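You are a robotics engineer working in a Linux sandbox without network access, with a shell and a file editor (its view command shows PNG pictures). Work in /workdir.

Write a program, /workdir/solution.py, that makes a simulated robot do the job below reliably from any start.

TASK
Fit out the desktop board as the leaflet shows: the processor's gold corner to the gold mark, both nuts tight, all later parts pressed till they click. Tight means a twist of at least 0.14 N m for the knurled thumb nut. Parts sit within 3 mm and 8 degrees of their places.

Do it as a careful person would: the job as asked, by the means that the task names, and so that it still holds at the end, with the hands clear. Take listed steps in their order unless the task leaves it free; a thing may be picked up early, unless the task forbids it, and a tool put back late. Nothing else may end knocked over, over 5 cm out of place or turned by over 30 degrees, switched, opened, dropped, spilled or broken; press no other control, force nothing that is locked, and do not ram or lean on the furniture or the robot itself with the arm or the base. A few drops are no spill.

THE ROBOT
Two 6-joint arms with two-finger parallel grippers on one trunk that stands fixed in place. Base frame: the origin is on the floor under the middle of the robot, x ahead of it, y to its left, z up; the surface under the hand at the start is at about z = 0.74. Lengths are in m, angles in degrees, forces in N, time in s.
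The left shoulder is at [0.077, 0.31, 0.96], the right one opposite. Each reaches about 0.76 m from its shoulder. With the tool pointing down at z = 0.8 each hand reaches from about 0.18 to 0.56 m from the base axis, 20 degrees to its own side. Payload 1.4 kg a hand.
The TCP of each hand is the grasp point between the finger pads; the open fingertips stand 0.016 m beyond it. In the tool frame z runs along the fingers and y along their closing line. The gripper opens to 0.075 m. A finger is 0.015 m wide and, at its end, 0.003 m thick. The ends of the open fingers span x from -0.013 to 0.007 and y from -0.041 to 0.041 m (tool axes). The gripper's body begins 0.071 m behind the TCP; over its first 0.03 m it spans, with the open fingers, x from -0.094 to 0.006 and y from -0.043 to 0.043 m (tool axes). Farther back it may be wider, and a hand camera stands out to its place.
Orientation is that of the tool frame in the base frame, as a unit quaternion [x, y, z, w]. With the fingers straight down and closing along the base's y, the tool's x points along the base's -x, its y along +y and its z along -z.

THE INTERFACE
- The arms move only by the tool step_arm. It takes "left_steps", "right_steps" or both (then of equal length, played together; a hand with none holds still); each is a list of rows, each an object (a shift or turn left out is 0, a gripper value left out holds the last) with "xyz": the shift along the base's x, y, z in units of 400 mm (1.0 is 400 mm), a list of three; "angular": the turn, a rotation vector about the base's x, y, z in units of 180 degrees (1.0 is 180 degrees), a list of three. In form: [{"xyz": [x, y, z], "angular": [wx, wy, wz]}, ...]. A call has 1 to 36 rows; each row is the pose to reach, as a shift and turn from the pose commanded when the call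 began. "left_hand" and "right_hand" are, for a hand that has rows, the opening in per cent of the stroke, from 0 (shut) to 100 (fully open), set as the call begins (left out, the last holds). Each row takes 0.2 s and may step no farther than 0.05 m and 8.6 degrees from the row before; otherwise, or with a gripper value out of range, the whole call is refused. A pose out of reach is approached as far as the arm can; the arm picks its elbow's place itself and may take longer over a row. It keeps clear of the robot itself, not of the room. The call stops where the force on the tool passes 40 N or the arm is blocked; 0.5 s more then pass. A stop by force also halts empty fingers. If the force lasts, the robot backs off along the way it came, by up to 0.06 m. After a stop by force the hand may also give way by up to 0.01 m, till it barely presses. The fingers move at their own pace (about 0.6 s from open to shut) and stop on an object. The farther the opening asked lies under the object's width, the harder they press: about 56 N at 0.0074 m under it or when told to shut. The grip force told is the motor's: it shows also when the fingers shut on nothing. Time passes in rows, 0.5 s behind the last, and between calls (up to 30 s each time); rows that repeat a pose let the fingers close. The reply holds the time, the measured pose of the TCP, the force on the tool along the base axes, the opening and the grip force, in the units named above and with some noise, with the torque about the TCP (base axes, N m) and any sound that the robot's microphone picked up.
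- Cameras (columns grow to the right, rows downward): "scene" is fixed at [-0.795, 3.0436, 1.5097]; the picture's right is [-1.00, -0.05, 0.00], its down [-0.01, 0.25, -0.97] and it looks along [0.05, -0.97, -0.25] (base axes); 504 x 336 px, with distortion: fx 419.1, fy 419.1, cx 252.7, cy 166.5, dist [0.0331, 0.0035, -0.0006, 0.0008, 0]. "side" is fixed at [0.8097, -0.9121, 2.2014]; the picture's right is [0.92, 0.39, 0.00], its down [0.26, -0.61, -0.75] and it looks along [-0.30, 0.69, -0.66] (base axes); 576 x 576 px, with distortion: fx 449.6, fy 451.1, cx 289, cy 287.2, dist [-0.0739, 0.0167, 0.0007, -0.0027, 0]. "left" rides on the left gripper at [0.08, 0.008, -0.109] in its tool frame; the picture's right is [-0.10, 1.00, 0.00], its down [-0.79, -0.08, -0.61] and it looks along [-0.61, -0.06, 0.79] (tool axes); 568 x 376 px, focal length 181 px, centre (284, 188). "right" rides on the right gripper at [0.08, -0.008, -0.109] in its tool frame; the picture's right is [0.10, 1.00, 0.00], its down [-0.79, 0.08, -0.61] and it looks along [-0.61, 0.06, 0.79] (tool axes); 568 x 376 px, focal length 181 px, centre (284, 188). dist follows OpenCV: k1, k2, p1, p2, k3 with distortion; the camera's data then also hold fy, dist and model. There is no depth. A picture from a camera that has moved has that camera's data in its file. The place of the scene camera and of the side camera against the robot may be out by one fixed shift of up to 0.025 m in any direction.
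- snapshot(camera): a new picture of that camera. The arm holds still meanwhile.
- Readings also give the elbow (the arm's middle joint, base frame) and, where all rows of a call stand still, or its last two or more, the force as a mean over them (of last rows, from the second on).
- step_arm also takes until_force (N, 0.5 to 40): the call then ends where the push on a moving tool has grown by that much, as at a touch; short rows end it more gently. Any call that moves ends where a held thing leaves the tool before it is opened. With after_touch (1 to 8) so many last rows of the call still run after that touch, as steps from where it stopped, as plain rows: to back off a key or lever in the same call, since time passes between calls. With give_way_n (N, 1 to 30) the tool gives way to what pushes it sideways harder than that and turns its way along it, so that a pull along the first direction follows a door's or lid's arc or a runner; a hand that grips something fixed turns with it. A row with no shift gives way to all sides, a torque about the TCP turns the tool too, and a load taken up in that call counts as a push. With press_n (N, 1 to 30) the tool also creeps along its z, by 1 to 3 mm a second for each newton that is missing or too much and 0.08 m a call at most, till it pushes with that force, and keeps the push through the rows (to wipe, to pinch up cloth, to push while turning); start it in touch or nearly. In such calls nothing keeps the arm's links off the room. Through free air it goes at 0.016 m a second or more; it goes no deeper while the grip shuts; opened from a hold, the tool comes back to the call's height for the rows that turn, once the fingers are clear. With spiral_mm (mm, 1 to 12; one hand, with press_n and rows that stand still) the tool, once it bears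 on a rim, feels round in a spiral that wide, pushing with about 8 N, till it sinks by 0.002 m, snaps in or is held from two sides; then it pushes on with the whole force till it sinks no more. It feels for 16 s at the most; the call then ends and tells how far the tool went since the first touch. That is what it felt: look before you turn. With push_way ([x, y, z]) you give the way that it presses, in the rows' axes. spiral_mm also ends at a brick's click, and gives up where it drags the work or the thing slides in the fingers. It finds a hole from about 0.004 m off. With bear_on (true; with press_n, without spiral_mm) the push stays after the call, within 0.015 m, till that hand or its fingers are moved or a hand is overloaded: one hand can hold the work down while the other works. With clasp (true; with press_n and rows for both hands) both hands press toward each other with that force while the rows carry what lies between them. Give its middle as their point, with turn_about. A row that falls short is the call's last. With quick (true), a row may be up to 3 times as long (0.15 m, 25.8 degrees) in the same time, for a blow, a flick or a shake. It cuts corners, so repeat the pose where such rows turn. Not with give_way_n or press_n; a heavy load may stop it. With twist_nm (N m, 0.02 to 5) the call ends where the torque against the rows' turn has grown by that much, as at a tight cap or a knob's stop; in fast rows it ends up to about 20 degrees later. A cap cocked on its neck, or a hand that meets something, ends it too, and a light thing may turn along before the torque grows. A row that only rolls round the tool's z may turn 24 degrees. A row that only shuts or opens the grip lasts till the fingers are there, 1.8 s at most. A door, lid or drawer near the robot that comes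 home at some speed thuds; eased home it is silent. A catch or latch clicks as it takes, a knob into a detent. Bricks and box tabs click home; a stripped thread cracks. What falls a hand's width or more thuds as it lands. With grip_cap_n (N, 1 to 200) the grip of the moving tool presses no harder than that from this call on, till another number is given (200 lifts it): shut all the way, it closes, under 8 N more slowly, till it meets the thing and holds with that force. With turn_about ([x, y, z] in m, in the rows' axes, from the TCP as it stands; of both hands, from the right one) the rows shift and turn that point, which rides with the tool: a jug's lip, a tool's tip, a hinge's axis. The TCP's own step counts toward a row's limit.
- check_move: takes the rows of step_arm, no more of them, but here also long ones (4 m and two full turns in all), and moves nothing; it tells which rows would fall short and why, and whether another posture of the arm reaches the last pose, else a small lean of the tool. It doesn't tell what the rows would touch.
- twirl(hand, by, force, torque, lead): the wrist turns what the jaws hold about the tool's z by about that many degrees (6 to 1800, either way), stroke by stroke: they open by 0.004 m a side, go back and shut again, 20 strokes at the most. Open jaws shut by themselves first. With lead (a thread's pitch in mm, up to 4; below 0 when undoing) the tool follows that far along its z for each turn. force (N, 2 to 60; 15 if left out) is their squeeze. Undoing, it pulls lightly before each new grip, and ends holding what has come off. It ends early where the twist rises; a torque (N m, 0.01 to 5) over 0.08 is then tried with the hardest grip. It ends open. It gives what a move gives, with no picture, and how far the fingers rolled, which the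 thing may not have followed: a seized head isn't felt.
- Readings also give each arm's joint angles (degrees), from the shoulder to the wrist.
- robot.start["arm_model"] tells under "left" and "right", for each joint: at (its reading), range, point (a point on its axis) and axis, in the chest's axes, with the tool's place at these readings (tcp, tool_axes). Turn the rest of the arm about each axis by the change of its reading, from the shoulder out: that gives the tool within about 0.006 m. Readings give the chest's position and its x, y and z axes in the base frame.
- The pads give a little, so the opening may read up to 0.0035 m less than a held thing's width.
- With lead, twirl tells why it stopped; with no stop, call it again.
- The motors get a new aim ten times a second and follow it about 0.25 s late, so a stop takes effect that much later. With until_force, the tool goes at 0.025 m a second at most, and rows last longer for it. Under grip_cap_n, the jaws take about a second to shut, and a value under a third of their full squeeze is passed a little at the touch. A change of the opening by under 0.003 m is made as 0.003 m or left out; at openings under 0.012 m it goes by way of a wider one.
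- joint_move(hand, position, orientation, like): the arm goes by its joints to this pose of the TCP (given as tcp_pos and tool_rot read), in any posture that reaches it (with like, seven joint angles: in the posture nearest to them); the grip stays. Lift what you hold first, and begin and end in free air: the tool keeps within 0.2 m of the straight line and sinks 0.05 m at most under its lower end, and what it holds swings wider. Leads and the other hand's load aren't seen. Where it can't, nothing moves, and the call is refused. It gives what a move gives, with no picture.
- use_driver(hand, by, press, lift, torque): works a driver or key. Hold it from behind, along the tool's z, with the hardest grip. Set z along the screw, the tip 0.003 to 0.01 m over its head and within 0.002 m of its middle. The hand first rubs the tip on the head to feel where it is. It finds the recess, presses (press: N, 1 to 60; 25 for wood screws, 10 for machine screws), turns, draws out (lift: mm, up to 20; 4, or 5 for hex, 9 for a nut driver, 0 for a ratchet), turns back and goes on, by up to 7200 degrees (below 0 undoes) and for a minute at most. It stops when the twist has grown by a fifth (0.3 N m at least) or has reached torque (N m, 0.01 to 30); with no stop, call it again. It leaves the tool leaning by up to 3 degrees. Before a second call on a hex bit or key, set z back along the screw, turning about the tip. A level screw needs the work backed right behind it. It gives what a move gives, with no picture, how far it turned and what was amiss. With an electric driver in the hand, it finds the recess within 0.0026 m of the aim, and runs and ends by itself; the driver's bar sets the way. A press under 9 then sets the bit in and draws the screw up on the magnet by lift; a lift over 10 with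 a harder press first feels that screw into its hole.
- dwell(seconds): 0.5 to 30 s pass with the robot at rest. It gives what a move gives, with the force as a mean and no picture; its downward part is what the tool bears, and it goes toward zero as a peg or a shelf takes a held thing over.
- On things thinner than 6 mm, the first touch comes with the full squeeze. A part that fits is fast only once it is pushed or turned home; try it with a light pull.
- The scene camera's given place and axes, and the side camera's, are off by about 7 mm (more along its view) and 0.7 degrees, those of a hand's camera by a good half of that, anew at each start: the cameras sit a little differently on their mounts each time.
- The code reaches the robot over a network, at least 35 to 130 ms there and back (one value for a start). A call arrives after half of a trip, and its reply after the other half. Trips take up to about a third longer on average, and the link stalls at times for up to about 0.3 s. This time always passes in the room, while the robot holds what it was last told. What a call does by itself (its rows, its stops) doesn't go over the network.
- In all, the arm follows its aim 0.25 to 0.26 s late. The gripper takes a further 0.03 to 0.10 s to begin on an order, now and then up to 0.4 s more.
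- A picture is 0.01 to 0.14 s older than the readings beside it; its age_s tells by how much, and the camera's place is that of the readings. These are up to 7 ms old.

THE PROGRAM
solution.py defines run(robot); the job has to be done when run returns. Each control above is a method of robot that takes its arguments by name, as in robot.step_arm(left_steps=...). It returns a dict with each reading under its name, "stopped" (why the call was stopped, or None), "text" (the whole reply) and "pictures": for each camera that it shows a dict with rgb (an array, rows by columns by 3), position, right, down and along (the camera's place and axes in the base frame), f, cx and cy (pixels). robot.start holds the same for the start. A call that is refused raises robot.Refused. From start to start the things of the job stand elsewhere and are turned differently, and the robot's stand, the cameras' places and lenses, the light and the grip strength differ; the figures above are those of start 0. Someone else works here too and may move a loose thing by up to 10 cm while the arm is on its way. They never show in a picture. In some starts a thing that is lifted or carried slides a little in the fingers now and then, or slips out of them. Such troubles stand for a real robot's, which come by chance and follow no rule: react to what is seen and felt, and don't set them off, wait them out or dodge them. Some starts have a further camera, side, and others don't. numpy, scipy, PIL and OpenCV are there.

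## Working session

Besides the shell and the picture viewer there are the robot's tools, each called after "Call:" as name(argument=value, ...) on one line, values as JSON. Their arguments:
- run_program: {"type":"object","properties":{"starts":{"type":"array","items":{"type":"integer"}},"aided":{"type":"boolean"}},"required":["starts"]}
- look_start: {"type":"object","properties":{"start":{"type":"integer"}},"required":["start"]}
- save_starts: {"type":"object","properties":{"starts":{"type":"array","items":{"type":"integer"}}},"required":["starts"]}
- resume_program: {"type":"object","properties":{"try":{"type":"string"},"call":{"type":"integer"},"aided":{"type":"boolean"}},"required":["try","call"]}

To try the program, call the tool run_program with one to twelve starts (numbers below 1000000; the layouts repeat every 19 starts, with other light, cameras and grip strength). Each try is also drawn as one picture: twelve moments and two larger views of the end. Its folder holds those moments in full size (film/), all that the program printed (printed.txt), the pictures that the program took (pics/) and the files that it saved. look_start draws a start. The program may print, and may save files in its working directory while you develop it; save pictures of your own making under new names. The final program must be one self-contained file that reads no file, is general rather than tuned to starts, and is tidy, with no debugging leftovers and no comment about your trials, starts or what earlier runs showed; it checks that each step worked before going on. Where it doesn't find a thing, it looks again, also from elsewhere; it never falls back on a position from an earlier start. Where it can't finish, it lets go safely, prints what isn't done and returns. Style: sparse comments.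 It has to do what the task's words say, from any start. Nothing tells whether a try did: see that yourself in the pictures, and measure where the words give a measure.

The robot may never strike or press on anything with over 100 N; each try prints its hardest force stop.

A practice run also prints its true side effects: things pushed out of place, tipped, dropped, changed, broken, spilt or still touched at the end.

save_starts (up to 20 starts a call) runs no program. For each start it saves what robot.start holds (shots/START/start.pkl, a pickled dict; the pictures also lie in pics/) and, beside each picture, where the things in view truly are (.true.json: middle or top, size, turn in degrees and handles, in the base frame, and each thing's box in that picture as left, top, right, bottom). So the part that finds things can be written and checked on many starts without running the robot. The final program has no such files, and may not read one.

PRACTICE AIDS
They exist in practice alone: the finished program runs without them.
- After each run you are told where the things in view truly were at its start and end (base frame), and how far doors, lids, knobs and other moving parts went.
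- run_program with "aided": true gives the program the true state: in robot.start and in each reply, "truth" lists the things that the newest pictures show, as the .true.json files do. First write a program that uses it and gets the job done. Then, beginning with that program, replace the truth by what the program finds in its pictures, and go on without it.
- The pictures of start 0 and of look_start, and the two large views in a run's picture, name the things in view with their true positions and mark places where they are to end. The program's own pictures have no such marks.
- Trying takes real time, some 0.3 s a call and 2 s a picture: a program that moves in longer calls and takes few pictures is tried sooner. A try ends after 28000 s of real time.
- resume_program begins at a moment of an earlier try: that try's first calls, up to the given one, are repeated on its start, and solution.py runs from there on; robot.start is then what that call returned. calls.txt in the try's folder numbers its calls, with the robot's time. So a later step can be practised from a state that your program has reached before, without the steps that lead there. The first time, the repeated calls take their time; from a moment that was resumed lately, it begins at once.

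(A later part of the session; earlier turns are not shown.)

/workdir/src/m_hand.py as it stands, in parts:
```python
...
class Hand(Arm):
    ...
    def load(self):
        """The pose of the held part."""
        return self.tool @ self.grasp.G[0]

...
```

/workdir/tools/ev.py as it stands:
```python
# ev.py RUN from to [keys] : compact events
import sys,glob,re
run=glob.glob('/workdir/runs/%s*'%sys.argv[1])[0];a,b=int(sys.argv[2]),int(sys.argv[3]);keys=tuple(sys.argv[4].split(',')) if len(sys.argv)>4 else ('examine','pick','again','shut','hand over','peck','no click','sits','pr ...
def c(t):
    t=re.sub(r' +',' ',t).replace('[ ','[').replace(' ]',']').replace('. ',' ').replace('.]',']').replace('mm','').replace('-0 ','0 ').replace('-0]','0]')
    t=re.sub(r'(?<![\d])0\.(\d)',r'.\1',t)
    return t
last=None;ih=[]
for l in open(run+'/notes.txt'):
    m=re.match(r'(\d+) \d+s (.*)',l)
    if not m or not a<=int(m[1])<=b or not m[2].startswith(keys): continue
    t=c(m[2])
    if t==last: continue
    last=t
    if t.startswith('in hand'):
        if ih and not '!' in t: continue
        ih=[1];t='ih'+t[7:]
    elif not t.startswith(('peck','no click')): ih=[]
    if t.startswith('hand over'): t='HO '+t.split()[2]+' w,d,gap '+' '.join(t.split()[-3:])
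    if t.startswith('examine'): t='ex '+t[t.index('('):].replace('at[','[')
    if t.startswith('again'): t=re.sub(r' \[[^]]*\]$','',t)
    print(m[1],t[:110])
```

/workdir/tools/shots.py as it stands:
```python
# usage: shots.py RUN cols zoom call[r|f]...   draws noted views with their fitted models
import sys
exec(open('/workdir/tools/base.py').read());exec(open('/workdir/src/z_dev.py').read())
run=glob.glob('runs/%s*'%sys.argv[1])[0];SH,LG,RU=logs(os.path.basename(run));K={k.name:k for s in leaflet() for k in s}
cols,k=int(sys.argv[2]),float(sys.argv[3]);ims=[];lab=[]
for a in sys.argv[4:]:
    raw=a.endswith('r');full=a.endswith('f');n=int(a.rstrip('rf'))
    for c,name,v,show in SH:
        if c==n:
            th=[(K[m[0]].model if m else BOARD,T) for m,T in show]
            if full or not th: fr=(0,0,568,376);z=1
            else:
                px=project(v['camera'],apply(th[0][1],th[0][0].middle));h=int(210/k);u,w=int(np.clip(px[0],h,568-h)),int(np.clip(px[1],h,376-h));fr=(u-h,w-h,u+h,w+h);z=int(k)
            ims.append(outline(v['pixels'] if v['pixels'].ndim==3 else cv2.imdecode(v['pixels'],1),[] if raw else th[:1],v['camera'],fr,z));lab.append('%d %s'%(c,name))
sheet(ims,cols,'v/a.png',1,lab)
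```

```bash
cd /workdir && python3 tools/ev.py 047_start91 157 262 'examine,STUCK,stock,pick' | grep -v "ex ()" | cut -c1-120 | tail -12; sed -n '1,/def find(/p' src/j_scene.py; python3 tools/pics.py 047_start91 3 120 123 >/dev/null 2>&1
```

```text
163 ex ((.20 .71 .16) (.19 .56 .16) (.19 .54 .15) (.17 .66 .19)) [298 -281 750] z[.02 1 .01] y[1 -.02 0] E(-382 58
167 ex ((.29 .80 .64) (.22 .81 .56) (.27 .66 .54) (.12 .23 .49)) [309 -250 746] z[.04 -1 0] y[-1 -.04 0] E?
167 ex ((.20 .38 .69) (.16 .34 .56) (.15 .34 .50) (.16 .50 .53)) [304 -265 740] z[-.03 0 1] y[-.45 .89 -.01] E(-37
179 STUCK the buzzer was not found
211 stock cooler(602,-301).93 thumb (702,-77).56 thumb (680,-325).53 fan(611,-428).81 square(556,283).84 long h(38
213 ex ((.89 .75 .52) (.68 .65 .56) (.54 .35 .39) (.46 .40 .41)) [704 -78 740] z[-.01 -.01 1] y[-.51 .86 0] E(0 0 
216 ex ((1.06 .85 .41) (.85 .77 .45) (.61 .35 .39) (.54 .34 .39)) [679 -327 740] z[.01 -.01 1] y[.02 1 .01] E(0 0 
219 ex ((1.09 .84 .70) (1.01 .79 .69) (.87 .45 .51) (.81 .45 .51)) [338 126 745] z[-.01 -1 .04] y[-1 .01 -.03] E?
219 stock cooler(602,-301).93 thumb (703,-78)1.00 thumb (679,-326)1.00 fan(611,-428).81 square(556,283).84 long h(
222 ex ((1.05 .86 .70) (1.00 .81 .68) (.89 .58 .51) (.78 .47 .52)) [338 127 745] z[-.01 -1 .04] y[-1 .01 -.02] E?
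222 pick buzzer left at[338 109 756] z[.03 .54 -.84] y[1 -.01 .02] 11.9 19.9 16.0


# ---------------------------------------------------------------- what lies where

class Scene:
    def __init__(self, board, kinds, views):
        self.board, self.views = board, list(views)
        self.parts = [Part(kind, k) for kind in kinds for k in range(len(kind.seats))]
        self.yaws = np.arctan2(board[1, 0], board[0, 0]) + np.arange(-16, 16.1, 1) * DEG
        self.pads, self.walls = [], []
        self.find_ground()

    def things(self, but=()):
        return [(p.model, p.T) for p in self.parts if p.T is not None and p.state != 'held' and p not in but]

    def around(self, but=()):
        return [(BOARD, self.board)] + self.pads + self.things(but)

    def terrain(self, but=()):
        return Terrain(self.around(but) + self.walls)

    def loose(self, but):
        """The room beside the parts that a touch would shift or topple."""
        return Terrain(self.things([p for p in self.parts if p is but or p.state == 'seated']), 0)

    def covered(self, view):
        return view.blocked | outline_mask(view.camera, bodies_of([(BOARD, self.board)] + view.hand + self.walls), 1)

    def backdrop(self, view):
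        """The pixels that show the hand, the board or what is beyond the table."""
        if view.backdrop is None:
            sight = rays(view.camera, np.stack(np.indices((HEIGHT, WIDTH), np.float32)[::-1], -1))
            ground = view.camera[:3, 3] + sight * ((TABLE_Z - view.camera[2, 3]) / np.minimum(sight[..., 2:], -1e-6))
            ground = (ground - self.board[:3, 3]) @ self.board[:3, :2]
            within = lambda low, high: ((ground > low) & (ground < high)).all(-1)
            pads = outline_mask(view.camera, bodies_of(self.pads))
            rim = np.ones((5, 5))
            zones = (within(self.mat[0] - 0.008, self.mat[1] + 0.008) & (cv2.erode(pads, rim) == 0), cv2.dilate(pads, rim) > 0,
                     ~within(self.mat[0] + 0.008, self.mat[1] - 0.008) & (cv2.erode(pads, rim) == 0))
            view.strange = strangeness(view, zones)
            view.backdrop = self.covered(view) | ~within(*self.table)
        return view.backdrop

    def hider(self, but=()):
        bodies, masks = bodies_of(self.things(but)), {}

        def hidden(view):
            if view not in masks:
                masks[view] = self.backdrop(view) | outline_mask(view.camera, bodies, 1)
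            return masks[view]
        return hidden

    def grounds(self, views):
        """A chart of some views, with how much the mat, a pad and the bare table show at each place of it."""
        chart = Chart(views, TABLE_Z + 0.003, self.covered)
        seen = [tones(v.crop((0, 0, WIDTH, HEIGHT))) for v in views]
        mat, pink = [chart.blend([np.float32(likeness(s, colour * 0.9, 0.35, 0.2) > -4) for s in seen]) for colour in GROUNDS[:2]]
        return chart, mat, pink, [np.clip((-s[..., 2] - 0.135) / 0.06, -1, 1) for s in seen]

    def find_pad(self, k, views, grounds):
        """Finds the rack on the left or the pad on the right, and with it the parts that come on it."""
        (chart, mat, pink, wood), model = grounds, (RACK, PAD)[k]
        local = (chart.points - self.board[:3, 3]) @ self.board[:3, :2]
        inside = ((local > self.mat[0] - 0.012) & (local < self.mat[1] + 0.012)).all(-1) & ((local[..., 1] < 0) == k)
        votes = np.where(inside, pink, 0) - mat - np.maximum(chart.blend(wood), 0)
        guesses = [best_place(chart, votes, self.yaws, [(*np.c_[model.low, model.high][:2], 1)])] + [T for _, T in self.pads[k:k + 1]]
        covariance = spread(np.array([4, 4, 0.05]), np.array([0.05, 0.05, 1.5]))
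        clear = clearest(views, guesses[-1][:3, 3], 0.1, self.covered, 3)
        T = max((Fit(model, T, covariance, clear, lambda v: v.hand, (2, 1, 1)) for T in guesses), key=lambda f: f.share * f.count).T
        self.pads[k:k + 1] = [(model, T)]
        self.floor = Terrain([(BOARD, self.board)] + self.pads)
        for part in self.parts:
            if part.state == 'home' and part.home[0] == k:
                part.T = T @ pose(p=np.array(part.home[1]) * MM)

    def find_ground(self):
        """Finds the mat, the two pads on it and the leaflet behind."""
        chart, mat, _, wood = grounds = self.grounds(self.views)
        local = (chart.points - self.board[:3, 3]) @ self.board[:3, :2]
        on_mat = morph(mat > 0.6, cv2.MORPH_OPEN, 0.008) & (abs(local) < (0.3, 0.5)).all(-1)
        low, high = self.mat = np.percentile(local[on_mat], (0.3, 99.7), axis=0)
        for k in (0, 1):
            self.find_pad(k, self.views, grounds)
        bodies = bodies_of(self.things())
        votes = np.maximum(chart.blend(wood, [outline_mask(v.camera, bodies, 3) for v in self.views]), 2 * mat - 1)
        votes *= (local[..., 0] > 0.125) & (abs(local[..., 1]) < 0.36)
        edge = [((-0.012, 0.05), (-0.235, 0.235), 1), ((0, 0.05), (-0.21, 0.21), -1)]
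        self.walls.append((LEAFLET, best_place(chart, votes, self.yaws, edge)))
        self.table = low - (0.03, 0.03), high + (0.16, 0.012)
        self.on_table = ((local > self.table[0]) & (local < self.table[1])).all(-1)

    def level(self, places):
        return self.floor.height(places)

    def settle(self, kind, T):
        """Lets a part sink and tip till it rests on what lies under it."""
        for _ in range(2):
            points, middle = apply(T, kind.hull), apply(T, kind.model.middle)
            slopes = np.c_[np.ones(len(points)), (points - middle)[:, 1::-1] * (1, -1)]
            step = linprog((1, 0, 0), -slopes, points[:, 2] - self.level(points), bounds=[(None, None)] + [(-0.2, 0.2)] * 2).x
            T = pose(rotmat([*step[1:], 0]), middle + step[0] * Z) @ shifted(T, -middle)
        return T

    def search(self, kind, views, place, reach, hidden, most=1):
        """The likeliest poses of a part within reach of a place, each with its score and the share of it that agrees."""
        views = clearest(views, place, kind.radius, hidden, 3)
        match = Match(kind.skin, views, place, 1.5 * kind.radius + reach, hidden)
        step = max(0.004, kind.radius / 5)
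        offsets = np.arange(-int(reach / step), int(reach / step) + 1) * step
        at = place + np.array(list(itertools.product(offsets, offsets, [0])))
        at[:, 2] = np.minimum(self.level(at), TABLE_Z + 0.005)
        starts, odds, found = [], [], []
        for rest in kind.rests:
            turns = kind.turns if rest in ('up', 'down') else 1
            yaws = np.arange(0, 2 * np.pi / turns - 0.01, np.pi / 8) if turns else np.zeros(1)
            poses = kind.lying(rest, yaws[:, None], at)
            score = match.rate(poses.reshape(-1, 4, 4))[0].reshape(len(yaws), -1)
            best = np.argsort(-score.max(1))[:4 + 2 * most]
            starts.append(poses[best, score.argmax(1)[best]])
            odds += [1 if rest in kind.usual else 0.8] * len(best)
        poses, scores = match.climb(np.vstack(starts), step / 2, np.pi / 16)
        for k in np.argsort(-scores * odds):
            if len(found) < most and all(kind.apart(poses[k], f[0])[1] > 25 * DEG for f in found):
                (score,), (area,) = match.rate(poses[[k]])
                (wider,), (wide_area,) = match.rate(poses[[k]], 1.35)
                score = (score - max(0, wider - score + 0.2 * (wide_area - area))) * odds[k]
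                found.append((poses[k], score, score / (area + 0.05 * kind.radius ** 2)))
        return found

    def blobs(self, views, hidden):
        """The places on the table that show something unknown, each with its size, and how well each place is seen."""
        chart = Chart(views, TABLE_Z + 0.01, hidden)
        strange = chart.blend([v.strange for v in views]) * self.on_table
        return peaks(blur(strange, 1) > 0.45, chart, 0.0022, 0.009), chart

    def unexplained(self, views):
        """The places on the mat that show something unknown, or that no view shows well."""
        found, chart = self.blobs(views, self.hider())
        local = (chart.points - self.board[:3, 3]) @ self.board[:3, :2]
        free = self.terrain().height(chart.points) < TABLE_Z + 0.012
        unseen = (chart.seen < 0.08) & free & ((local > self.mat[0]) & (local < self.mat[1])).all(-1) & (abs(local) > 0.13).any(-1)
        gaps = peaks(unseen, chart, 0.007, 0.06)
        return [place for place, size in found if size > 0.004][:5] + [place for place, _ in gaps][:4]

    def review(self, views, but):
        """Checks the loose parts that these views show well, and gives up those that have been moved."""
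        moved_parts = []
        for part in self.parts:
            if views and part is not but and part.state == 'loose' and part.T is not None:
                hidden, view = self.hider([part]), views[0]
                if sharpness(view, part.middle) > 0.4 and in_sight(view, apply(part.T, part.kind.hull), hidden(view)).all():
                    if self.search(part.kind, views, part.middle, 0.006, hidden)[0][2] < 0.1:
                        moved_parts.append(part)
        for part in moved_parts:
            note('gone', part.kind.name, part.middle)
            part.lose(part.middle)

    def find_missing(self, views, least=0.15):
        if views and any(part.T is None for part in self.parts):
            self.find([part for part in self.parts if part.T is None], views, least)

    def find(self, parts, views, least=0.15):
```

```bash
cd /workdir && for r in runs/03[6-9]* runs/04*; do [ -f $r/notes.txt ] && grep -H "SLIP" $r/notes.txt | sed 's/runs\///; s/\/notes.txt//' | cut -c1-80; done; for r in runs/03[6-9]* runs/04*; do [ -f $r/notes.txt ] && grep -c " shut " $r/notes.txt; done | paste -sd+ | bc; python3 tools/ev.py 047_start92 476 540 'plan,next,pick,again,arrive,shut,lay,examine,refind' | cut -c1-110 | head -18
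```

```text
037_start40:347 577s SLIP cooler at[ 599 -162  757] z[0.   0.12 0.99] y[ 0.12  0
037_start40:1391 2667s SLIP clock cell at[536  50 796] z[-0.02 -0.07  1.  ] y[ 0
037_start40:2325 4824s SLIP buzzer at[388 -28 907] z[ 0.   -0.92 -0.38] y[-0.43 
037_start47:771 1960s SLIP long heat sink at[481  90 826] z[-0.1   0.04  0.99] y
037_start49:1905 4371s SLIP security module at[405 -93 917] z[ 0.51  0.77 -0.38]
039_start59:151 362s SLIP cooler at[ 615 -177  767] z[-0.05  0.11  0.99] y[-0.18
039_start59:642 1658s SLIP long heat sink at[ 641 -393  774] z[ 0.34 -0.94  0.01
039_start59:957 2216s SLIP memory stick at[471  60 766] z[-0.    0.01  1.  ] y[ 
039_start67:145 335s SLIP cooler at[ 498 -175  811] z[0.01 0.   1.  ] y[-0.03  1
039_start70:904 2260s SLIP clock cell at[445  -2 902] z[0.03 1.   0.02] y[-0.69 
039_start71:161 371s SLIP cooler at[ 511 -211  808] z[0. 0. 1.] y[-0.02  1.   -0
039_start73:765 1780s SLIP long heat sink at[390 274 774] z[ 1.   -0.04 -0.01] y
042_start76:540 1236s SLIP wireless module at[425 163 773] z[ 0.01 -1.   -0.02] 
042_start77:536 1172s SLIP start button at[439 112 750] z[0.   0.01 1.  ] y[-1. 
042_start80:438 946s SLIP network card at[ 572 -114  723] z[-0.01  0.06  1.  ] y
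042_start83:404 924s SLIP video card at[518 147 819] z[ 0.61 -0.54  0.58] y[0.38
042_start85:316 733s SLIP buzzer at[ 486 -489  760] z[ 0. -0. -1.] y[ 0.86 -0.5 
046_start87:904 2073s SLIP long heat sink at[ 583 -533  917] z[-0.22  0.97 -0.11
047_start94:157 386s SLIP cooler at[ 720 -526  940] z[-0.08  0.13  0.99] y[-0.5 
479 ex ((.75 .59 1)) [449 -346 753] z[0 0 1] y[-.02 1 0] E(-1 -3 0 t0/0)
479 plan 2.83 False False
479 pick drive heat sink right at[449 -352 772] z[-.01 .57 -.82] y[1 .02 0] 22.0 38.0 11.0
481 again 1.02/.90/1.0 [-1 -1.6 -.6 .2 .2 -.3] E(-2 -4 -1 t0/0)
482 arrive [.5 2.7 -1.9]
484 again 1.01/.88/1.0 [-.9 .3 -.5 .2 .2 -.2] E(-2 -2 0 t0/0)
485 arrive [.6 .2 .2]
486 shut 21.0 [22] 60
488 next [5.7] 3.95 False True
491 lay down at[576 -306 740] z[0 0 1] y[.28 -.96 0] at[572 -307 738] z[.02 0 1] y[.27 -.96 -.01]
496 ex ((.32 .60 .52) (.15 .41 .40) (.15 .40 .40)) [573 -309 739] z[0 .03 1] y[-.29 .96 -.03] E(-1 1 0 t2/0)
499 ex ((.45 .62 .43) (84.4 .42 .37) (65.2 .40 .37)) [573 -310 739] z[.01 0 1] y[-.28 .96 .01] E(-1 0 0 t1/0)
499 plan 2.86 False False
499 pick drive heat sink right at[571 -304 759] z[.16 -.55 -.82] y[-.96 -.28 .01] 22.0 38.0 11.1
501 again .40/.62/1.0 [.5 2.2 -.7 .1 0 .4] E(-1 2 -1 t1/0)
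504 ex ((.28 .64 .52) (.15 .45 .44) (.11 .39 .44)) [574 -309 739] z[.01 .01 1] y[-.29 .96 -.01] E(0 1 0 t1/0)
506 ex ((.42 .64 .39) (.21 .46 .35) (.20 .47 .35)) [573 -310 739] z[.01 0 1] y[-.29 .96 0] E(-1 0 0 t1/0)
506 refind Nonebash: bc: command not found
```

```bash
cd /workdir && K='pick,shut,peck,no click,sits,pressed,STUCK,next'; python3 tools/ev.py 047_start94 197 330 $K | cut -c1-110 | head -16; echo; python3 tools/ev.py 047_start98 180 400 $K | cut -c1-110| head -14; echo; python3 tools/ev.py 047_start92 639 751 $K | cut -c1-110| head -12; echo; python3 tools/ev.py 047_start96 557 800 $K,in\ hand | cut -c1-110| head -36
```

```text
201 pick fan right at[636 -472 759] z[.66 .29 -.7] y[-.39 .92 .01] 58.0 74.0 14.9
205 shut 57.6 [58] 56
216 shut 57.0 [58] 57
236 peck -.0 [-.9 .2 0 .2 .2 -.1] 3.9 E(0 -1 0 t0/180)
248 no click None [.1 -.9 .2 .2 -.2 -.3] 3.9 E(0 -1 0 t0/180)
301 pick fan right at[516 -95 814] z[-.05 .19 -.98] y[1 .01 -.04] 58.0 74.0 16.7
307 pick fan right at[515 -96 814] z[-.02 .29 -.96] y[-1 0 .02] 58.0 74.0 17.4
317 shut 57.3 [58] 57

183 pick square heat sink left at[658 304 761] z[.5 .05 -.87] y[-.09 1 .01] 36.0 52.0 13.5
200 shut 35.5 [36] 60
209 pick square heat sink left at[495 289 766] z[.52 .24 -.82] y[-.42 .91 0] 36.0 52.0 13.7
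213 shut 35.0 [36] 60
257 peck 1.5 [-.9 2.3 2.8 0 -1.2 .1] 4.8 E(0 2 1 t1/0)
269 no click None [-.6 1.7 2.2 1.9 1 -.7] 3.2 E(0 1 0 t2/2)
278 peck 1.1 [1.2 -3.6 2.4 -.6 .4 -.1] 3.7 E(0 2 1 t1/0)
290 no click None [2.1 -3.9 .1 -1.3 -4.4 .1] 3.5 E(1 2 -2 t5/1)
317 peck -.2 [2.6 1.4 2.3 .7 -.2 .4] 3.8 E(1 2 1 t1/0)
329 no click None [4.5 -.9 2.6 .4 -1 -.2] 3.5 E(-1 2 1 t1/1)
348 peck -2.1 [-3.6 -.4 -1.3 -.3 2.1 0] 3.0 E(0 1 -2 t2/3)
360 no click None [-3.2 .1 2.6 2.1 .1 -.8] 3.2 E(0 2 2 t2/2)
374 pick square heat sink left at[508 240 766] z[-.01 -.57 -.82] y[1 0 -.01] 36.0 52.0 13.8
381 shut 34.7 [36] 60

642 pick memory stick left at[417 332 774] z[.18 .01 -.98] y[-.06 1 0] 7.0 23.0 25.7
649 shut 6.1 [7] 60
662 peck 2.1 [.1 -.7 1 -.4 .8 0] 7.5 E(-1 0 0 t1/1)
671 no click None [.5 -.6 1.2 -.2 .7 0] 7.5 E(-1 0 0 t1/1)
725 pick memory stick left at[515 112 783] z[.17 -.01 -.98] y[0 1 -.01] 7.0 23.0 25.4
732 shut 6.1 [7] 60
746 peck 1.4 [.2 -.7 1.3 .6 0 -.2] 5.8 E(-1 -1 0 t1/1)

565 pick clock cell left at[560 122 763] z[.64 -.04 -.77] y[.07 1 0] 20.1 36.1 19.9
570 shut 25.9 [20.1] 57
575 pick clock cell left at[562 122 765] z[.57 -.03 -.82] y[.06 1 0] 20.1 36.1 19.6
581 pick clock cell left at[573 129 773] z[-.04 -.64 -.77] y[1 -.06 0] 3.2 19.2 11.4
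588 shut 1.8 [3.2] 57
596 shut 2.1 [3.2] 57
631 pick clock cell right at[367 -219 760] z[.51 0 -.86] y[.01 1 0] 20.1 29.7 19.4
635 shut 18.2 [20.1] 57
662 peck 3.8 [.2 0 3.7 -.1 -.5 -.1] 1.8 E(0 0 0 t0/180)
674 no click None [-.6 0 4.1 -.6 -.6 .3] 2.0 E(-1 0 1 t1/179)
740 pick clock cell left at[581 -11 778] z[.03 -.82 -.57] y[1 .02 .03] 3.2 19.2 14.5
745 shut 1.8 [3.2] 57
782 peck -1.9 [.4 1.1 -.3 2.1 -1.6 -1.2] 1.0 E(0 -1 0 t3/179)
794 no click None [1.3 1.5 -1.3 1 -1.2 -.9] .7 E(1 0 -1 t2/178)
```

```bash
cd /workdir && python3 tools/ev.py 047_start92 660 751 'push,!!,sits,pressed,peck' | cut -c1-100 | head -30; python3 tools/ev.py 047_start94 1 216 'stock' | cut -c1-100 | head -1;  python3 tools/ev.py 047_start94 197 216 'examine,again' | cut -c1-130; grep -n "def cell" -A5 src/c_models.py; grep -n "def fan" -A8 src/c_models.py; python3 - <<'E'
import json,glob,collections
c=collections.Counter()
for f in glob.glob('/workdir/shots/*/pics/000_side.true.json')+glob.glob('/workdir/shots/*/pics/000_scene.true.json'):
    d=json.load(open(f));d=d['things'] if isinstance(d,dict) else d
    for t in d: c[t['name'],round(t.get('tilt',-1)/10)*10]+=1
print(sorted(c.items()))
E
```

```text
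662 peck 2.1 [.1 -.7 1 -.4 .8 0] 7.5 E(-1 0 0 t1/1)
663 push 15 0
664 push 22 0
665 !! stopped in row 5 (left hand): the arm was blocked
667 push 29 0
675 sits 1.01/.87/1.0 [-.1 -1.2 1.3 -1.7 -.3 -.3] E(-2 -1 0 t2/0)
682 push 15 0
683 push 23 0
684 !! stopped in row 5 (left hand): the arm was blocked (hand on something outside)
686 push 30 0
688 !! stopped in row 4 (left hand): the force on the tool passed its limit at 40 N (the readings ar
690 push 36 0
692 !! stopped in row 4 (left hand): the force on the tool passed its limit at 48 N (the readings ar
694 push 41 0
697 pressed left at[515 112 805] z[.16 -.07 -.98] y[.38 .92 0] False
698 sits 1.10/.94/.9 [-.3 -1.2 1.2 -1.9 1.2 -.5] E(-1 0 0 t2/0)
706 push 15 0
707 push 23 0
708 !! stopped in row 4 (left hand): the arm was blocked (hand on something outside)
710 push 30 0
712 !! stopped in row 4 (left hand): the arm was blocked (hand on something outside)
714 push 36 0
716 !! stopped in row 4 (left hand): the force on the tool passed its limit at 46 N (the readings ar
718 push 41 0
721 pressed left at[515 112 805] z[.16 -.07 -.98] y[.38 .92 0] False
722 sits 1.07/.94/.9 [-.1 -.9 1.2 -1.9 1.5 -.3] E(-1 0 0 t2/0)
746 peck 1.4 [.2 -.7 1.3 .6 0 -.2] 5.8 E(-1 -1 0 t1/1)
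747 push 15 0
748 !! heard: snap
748 push 22 1
40 stock cooler(765,-465).87 thumb (546,-292).47 thumb (651,-270).46 fan(643,-469).66 square(537,283
201 ex ((1.06 .88 .59) (1.05 .64 .75)) [644 -469 755] z[.01 .02 -1] y[.39 -.92 -.01] E(-2 -3 1 t179/0)
203 again .94/.78/1.0 [2.1 1.9 1.2 -.3 .9 2.6] E(0 -1 2 t179/0)
211 again .69/.67/1.0! [-7.6 3.4 -4.9 .3 2.2 0] E(-2 1 -5 t115/64)
214 again .69/.68/.9 [-4.3 4.5 -2.2 -.2 1 .9] E(3 2 -3 t116/64)
119:def cell():
120-    return [disc((0, 10), 20, 3.2, SILVER, axis=0, sides=20)]
121-
122-
123:def cell_top():
124-    angles = np.radians(np.linspace(-23.6, 203.6, 13))
125-    return [prism(np.c_[10.1 * np.cos(angles), 10 + 10.1 * np.sin(angles)], 0, 3.2, SILVER)]
126-
127-
128-def drive():
99:def fan():
100-    return [box(58, 58, (0, 14.7), BLACK), disc((0, 0), 55, (0, 14.72), (38, 38, 38), 2, False, 20),
101-            disc((0, 0), 18, (0, 14.8), (230, 160, 110), 2, False, 16)] + [
102-        disc((x, y), 4, (0, 15), SILVER, 2, False, 8) for x in (-24.5, 24.5) for y in (-24.5, 24.5)]
103-
104-
105-def square_sink():
106-    places = np.linspace(-16.4, 16.4, 7)
107-    return [box(36, 36, (0, 4), np.multiply(GOLD, 0.5))] + [
[(('clock cell', 0), 8), (('cooler fan', 0), 38), (('desktop processor', 0), 38), (('drive heat sink', 0), 38), (('fast network card', 80), 6), (('fast network card', 90), 30), (('fast network card', 100), 2), (('finned cooler', 0), 38), (('knurled thumb nut', 0), 76), (('long heat sink', 80), 4), (('long heat sink', 90), 68), (('long heat sink', 100), 4), (('red memory stick', 0), 76), (('security module', 70), 2), (('socket frame', 0), 38), (('square heat sink', 0), 28), (('square heat sink', 10), 8), (('stick drive', 0), 38), (('twin fan video card', 0), 38), (('wireless module', 80), 6), (('wireless module',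 90), 20), (('wireless module', 100), 4)]
```

```bash
cd /workdir && python3 tools/shots.py 047_start96 5 6 565r 567r 581r 590r 631r 637r 740r && cp v/a.png v/b.png; python3 tools/shots.py 047_start94 4 3 201r 301r 307r; python3 - <<'E'
import cv2,numpy as np
a,b=cv2.imread('/workdir/v/a.png'),cv2.imread('/workdir/v/b.png');w=max(a.shape[1],b.shape[1])
im=np.vstack([np.pad(x,((0,0),(0,w-x.shape[1]),(0,0))) for x in (b,a)]);cv2.imwrite('/workdir/v/a.png',cv2.resize(im,None,fx=.7,fy=.7,interpolation=cv2.INTER_AREA))
E
```

```text
(no output)
```

View /workdir/v/a.png

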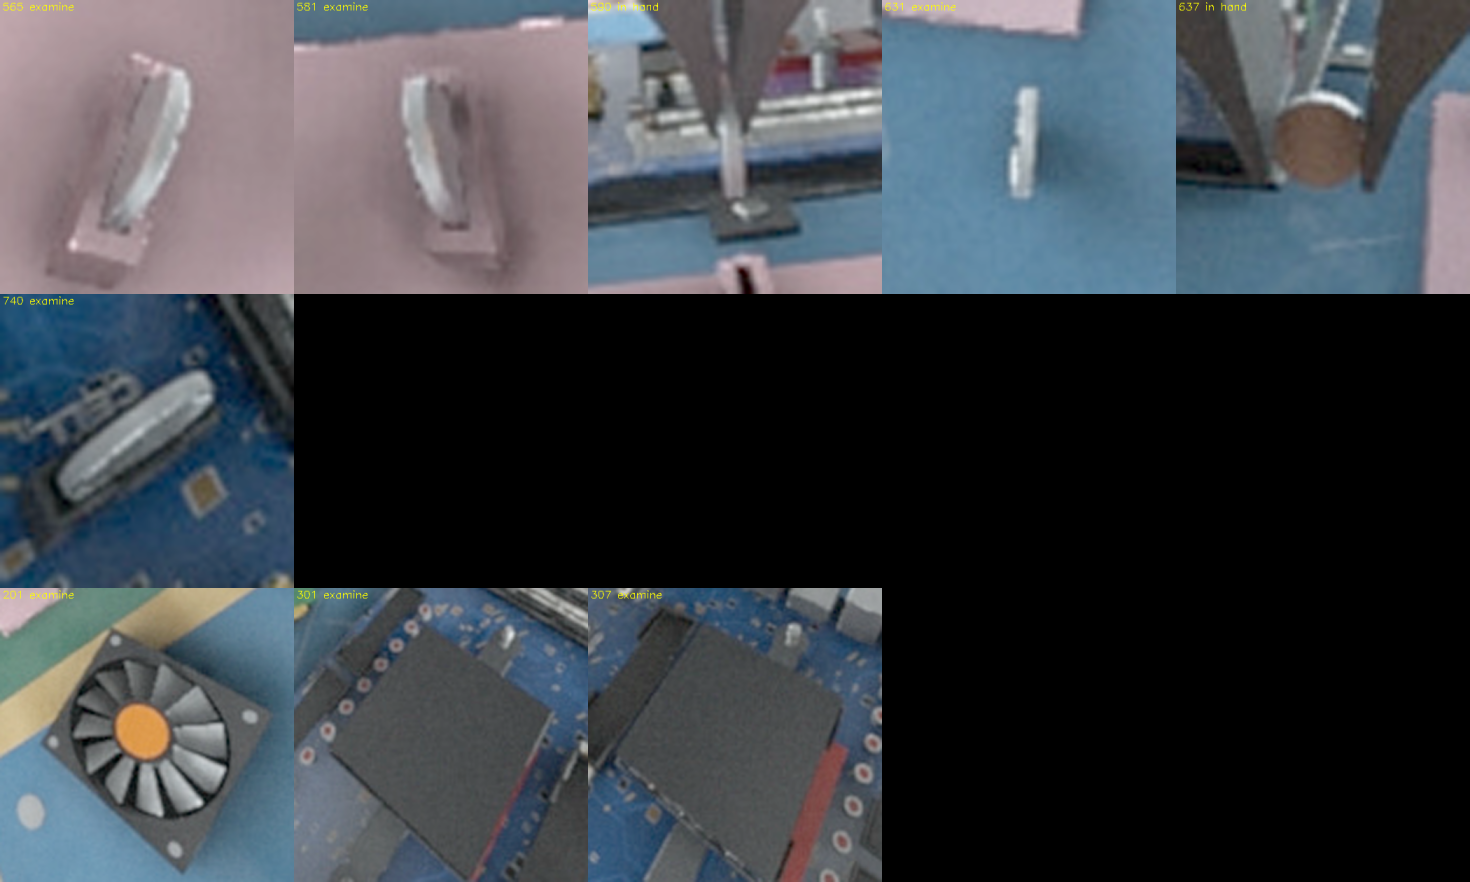

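```bash
cd /workdir && cp -r src dev/src_c21a && wc -l src/* && cat mk.sh && cat x16.py && cat src/f_arm.py
```

```text
   161 src/a_geom.py
   131 src/b_render.py
   192 src/c_models.py
   162 src/d_track.py
   158 src/e_calib.py
   105 src/f_arm.py
    96 src/g_terrain.py
   210 src/h_find.py
   115 src/h_seek.py
   101 src/i_kinds.py
   185 src/j_scene.py
   116 src/k_grasp.py
   226 src/l_plan.py
   259 src/m_hand.py
   319 src/n_look.py
   268 src/o_pick.py
   220 src/p_seat.py
   137 src/q_job.py
   126 src/z_dev.py
  3287 total
#!/bin/sh
cd /workdir; cat src/[a-z]_*.py "$@" > solution.py; python3 -m py_compile solution.py
LATE=('memory','secur','buzz','start','wire','netw','video')
def run(robot):
    job=begin(robot);m=re.search(r'start(\d+)',os.getcwd());late=int(m[1])%2 if m else int(robot.start['left_tcp_pos'][0]*1e4)%2
    print('late' if late else 'early',os.getcwd()[-30:])
    guard(job,lambda:(job.survey(),save(job,'after_survey'),whole(job,LATE if late else None,skip=('thumb nut',),budget=260,minutes=48)))

# ---------------------------------------------------------------- driving the arms

FRICTION = DEG * np.array([[0.38, 0.485, 0.28, 0.75, 0.64, 0.66], [0, 0.091, 0.131, 0.29, 0, 0]])
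SAG = -DEG * np.array([0, 0.016, 0.041, 0.15, 1, 0])
STIFFNESS = np.array([66, 66, 66, 30, 9, 9.])


def friction(side, q):
    """The middle and the half width of the band of aims that leave the joints at rest."""
    load = weight_torque(side, q)
    return SAG * load, FRICTION[0] + FRICTION[1] * abs(load)


def read_pose(reply, side):
    return pose(Rotation.from_quat(reply[side + '_tool_rot']).as_matrix(), reply[side + '_tcp_pos'])


def nominal_mount(side):
    s = SIDE[side]
    axes = [[-0.0976 * s, -0.78687, -0.60936], [0.99523, -0.0769 * s, -0.0601 * s], [0.00043 * s, -0.61231, 0.79062]]
    return pose(Rotation.from_matrix(axes).as_matrix(), (0.08, 0.008 * s, -0.109))


def read_angles(reply, side):
    """The joint readings, sharpened by the finer reading of the tool's position."""
    a, s = np.array(reply[side + '_joint angles']) * DEG, SIDE[side]
    q = np.array([-s * a[0], a[1], a[3] - np.pi / 2, a[4], s * (a[5] - np.pi / 2), -s * a[6]])
    J = jacobian(side, q)[:3]
    return q + J.T @ np.linalg.solve(J @ J.T + 0.01 * np.eye(3), reply[side + '_tcp_pos'] - told_pose(side, q)[:3, 3])


class Arm:
    """One arm in the terms of its own readings: what it was told, and where it has got to."""

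    BACKLASH = 0.15 * DEG

    def __init__(self, robot, side):
        self.robot, self.side = robot, side
        self.q = self.aim = read_angles(robot.start, side)
        self.lag, self.clicks, self.other, self.adrift = np.zeros(6), 0, None, False
        self.read(robot.start)

    def take(self, reply, path=()):
        """Takes a reply. A click counts one up, and a pop, with which a part comes out again, one down."""
        for sounds in re.findall('heard:(.*)', reply['text']):
            self.clicks += len(re.findall('click|snap', sounds)) - sounds.count('pop')
        self.read(reply, path)
        self.other.read(reply)

    def read(self, reply, path=()):
        """Takes the readings. Which way each gear last turned is reckoned from the aims on the way."""
        q, last = read_angles(reply, self.side), self.q
        sag, band = friction(self.side, q)
        for aim in list(path) + [None]:
            now = q if aim is None else np.clip(last, aim - sag - band, aim - sag + band)
            if aim is None and len(path):
                now = np.where(abs(now - last) < 0.7 * DEG, np.where((now - last) * self.lag < 0, last, now), now)
            self.lag, last = np.clip(self.lag + (now - last) / self.BACKLASH, -1, 1), now
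        self.q, self.reply = q, reply
        self.opening, self.force = reply[self.side + '_grip_width'], np.array(reply[self.side + '_ft_force'])

    def ramp(self, start, goal, pace=1.0):
        """Joint angles from start to goal in steps that one row allows."""
        ends = fk(self.side, np.linspace(start, goal, 9))
        length = norm(np.diff(ends[:, :3, 3], axis=0)).max() / 0.042
        angle = norm(rotvec(ends[1:, :3, :3] @ ends[:-1, :3, :3].transpose(0, 2, 1))).max() / (7.5 * DEG)
        rows = max(1, int(np.ceil(8 * max(length, angle, abs(goal - start).max() / (8 * 9 * DEG)) / pace)))
        return list(np.linspace(start, goal, rows + 1)[1:])

    def play(self, path, opening=None, rest=2, **options):
        """Follows aims, and rests at the last so that the slow wrist arrives."""
        path = list(path) + [path[-1]] * rest
        for first in range(0, len(path), 36):
            part = np.array(path[first:first + 36])
            base = told_pose(self.side, self.aim)
            steps = [difference(T, base) for T in told_pose(self.side, part)]
            call = {self.side + '_steps': [{'xyz': list(s[:3] / 0.4), 'angular': list(s[3:] / np.pi)} for s in steps]}
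            if opening is not None:
                call[self.side + '_hand'] = float(np.clip(opening / 0.075 * 100, 0, 100))
            reply = self.robot.step_arm(**call, **options)
            self.take(reply, part)
            self.aim, self.peak = part[-1], self.force
            if 'out of reach' in reply['text']:
                reply['stopped'] = reply['stopped'] or 'out of reach'
            if reply['stopped']:
                self.other.stay()
                self.stay()
                break
        return reply

    def stay(self):
        """Makes the present pose the commanded one, which is unknown after a stop of either arm."""
        position, orientation, like = [self.reply[self.side + key] for key in ('_tcp_pos', '_tool_rot', '_joint angles')]
        self.aim, self.adrift = self.q, False
        try:
            self.take(self.robot.joint_move(hand=self.side, position=position, orientation=orientation, like=like))
        except self.robot.Refused:
            note('REFUSED stay')
            self.adrift = True

    def picture(self):
        shot = self.robot.snapshot(camera=self.side)['pictures'][self.side]
        return View(self.side, shot['rgb'], self.q, self.lag, self.opening)
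```

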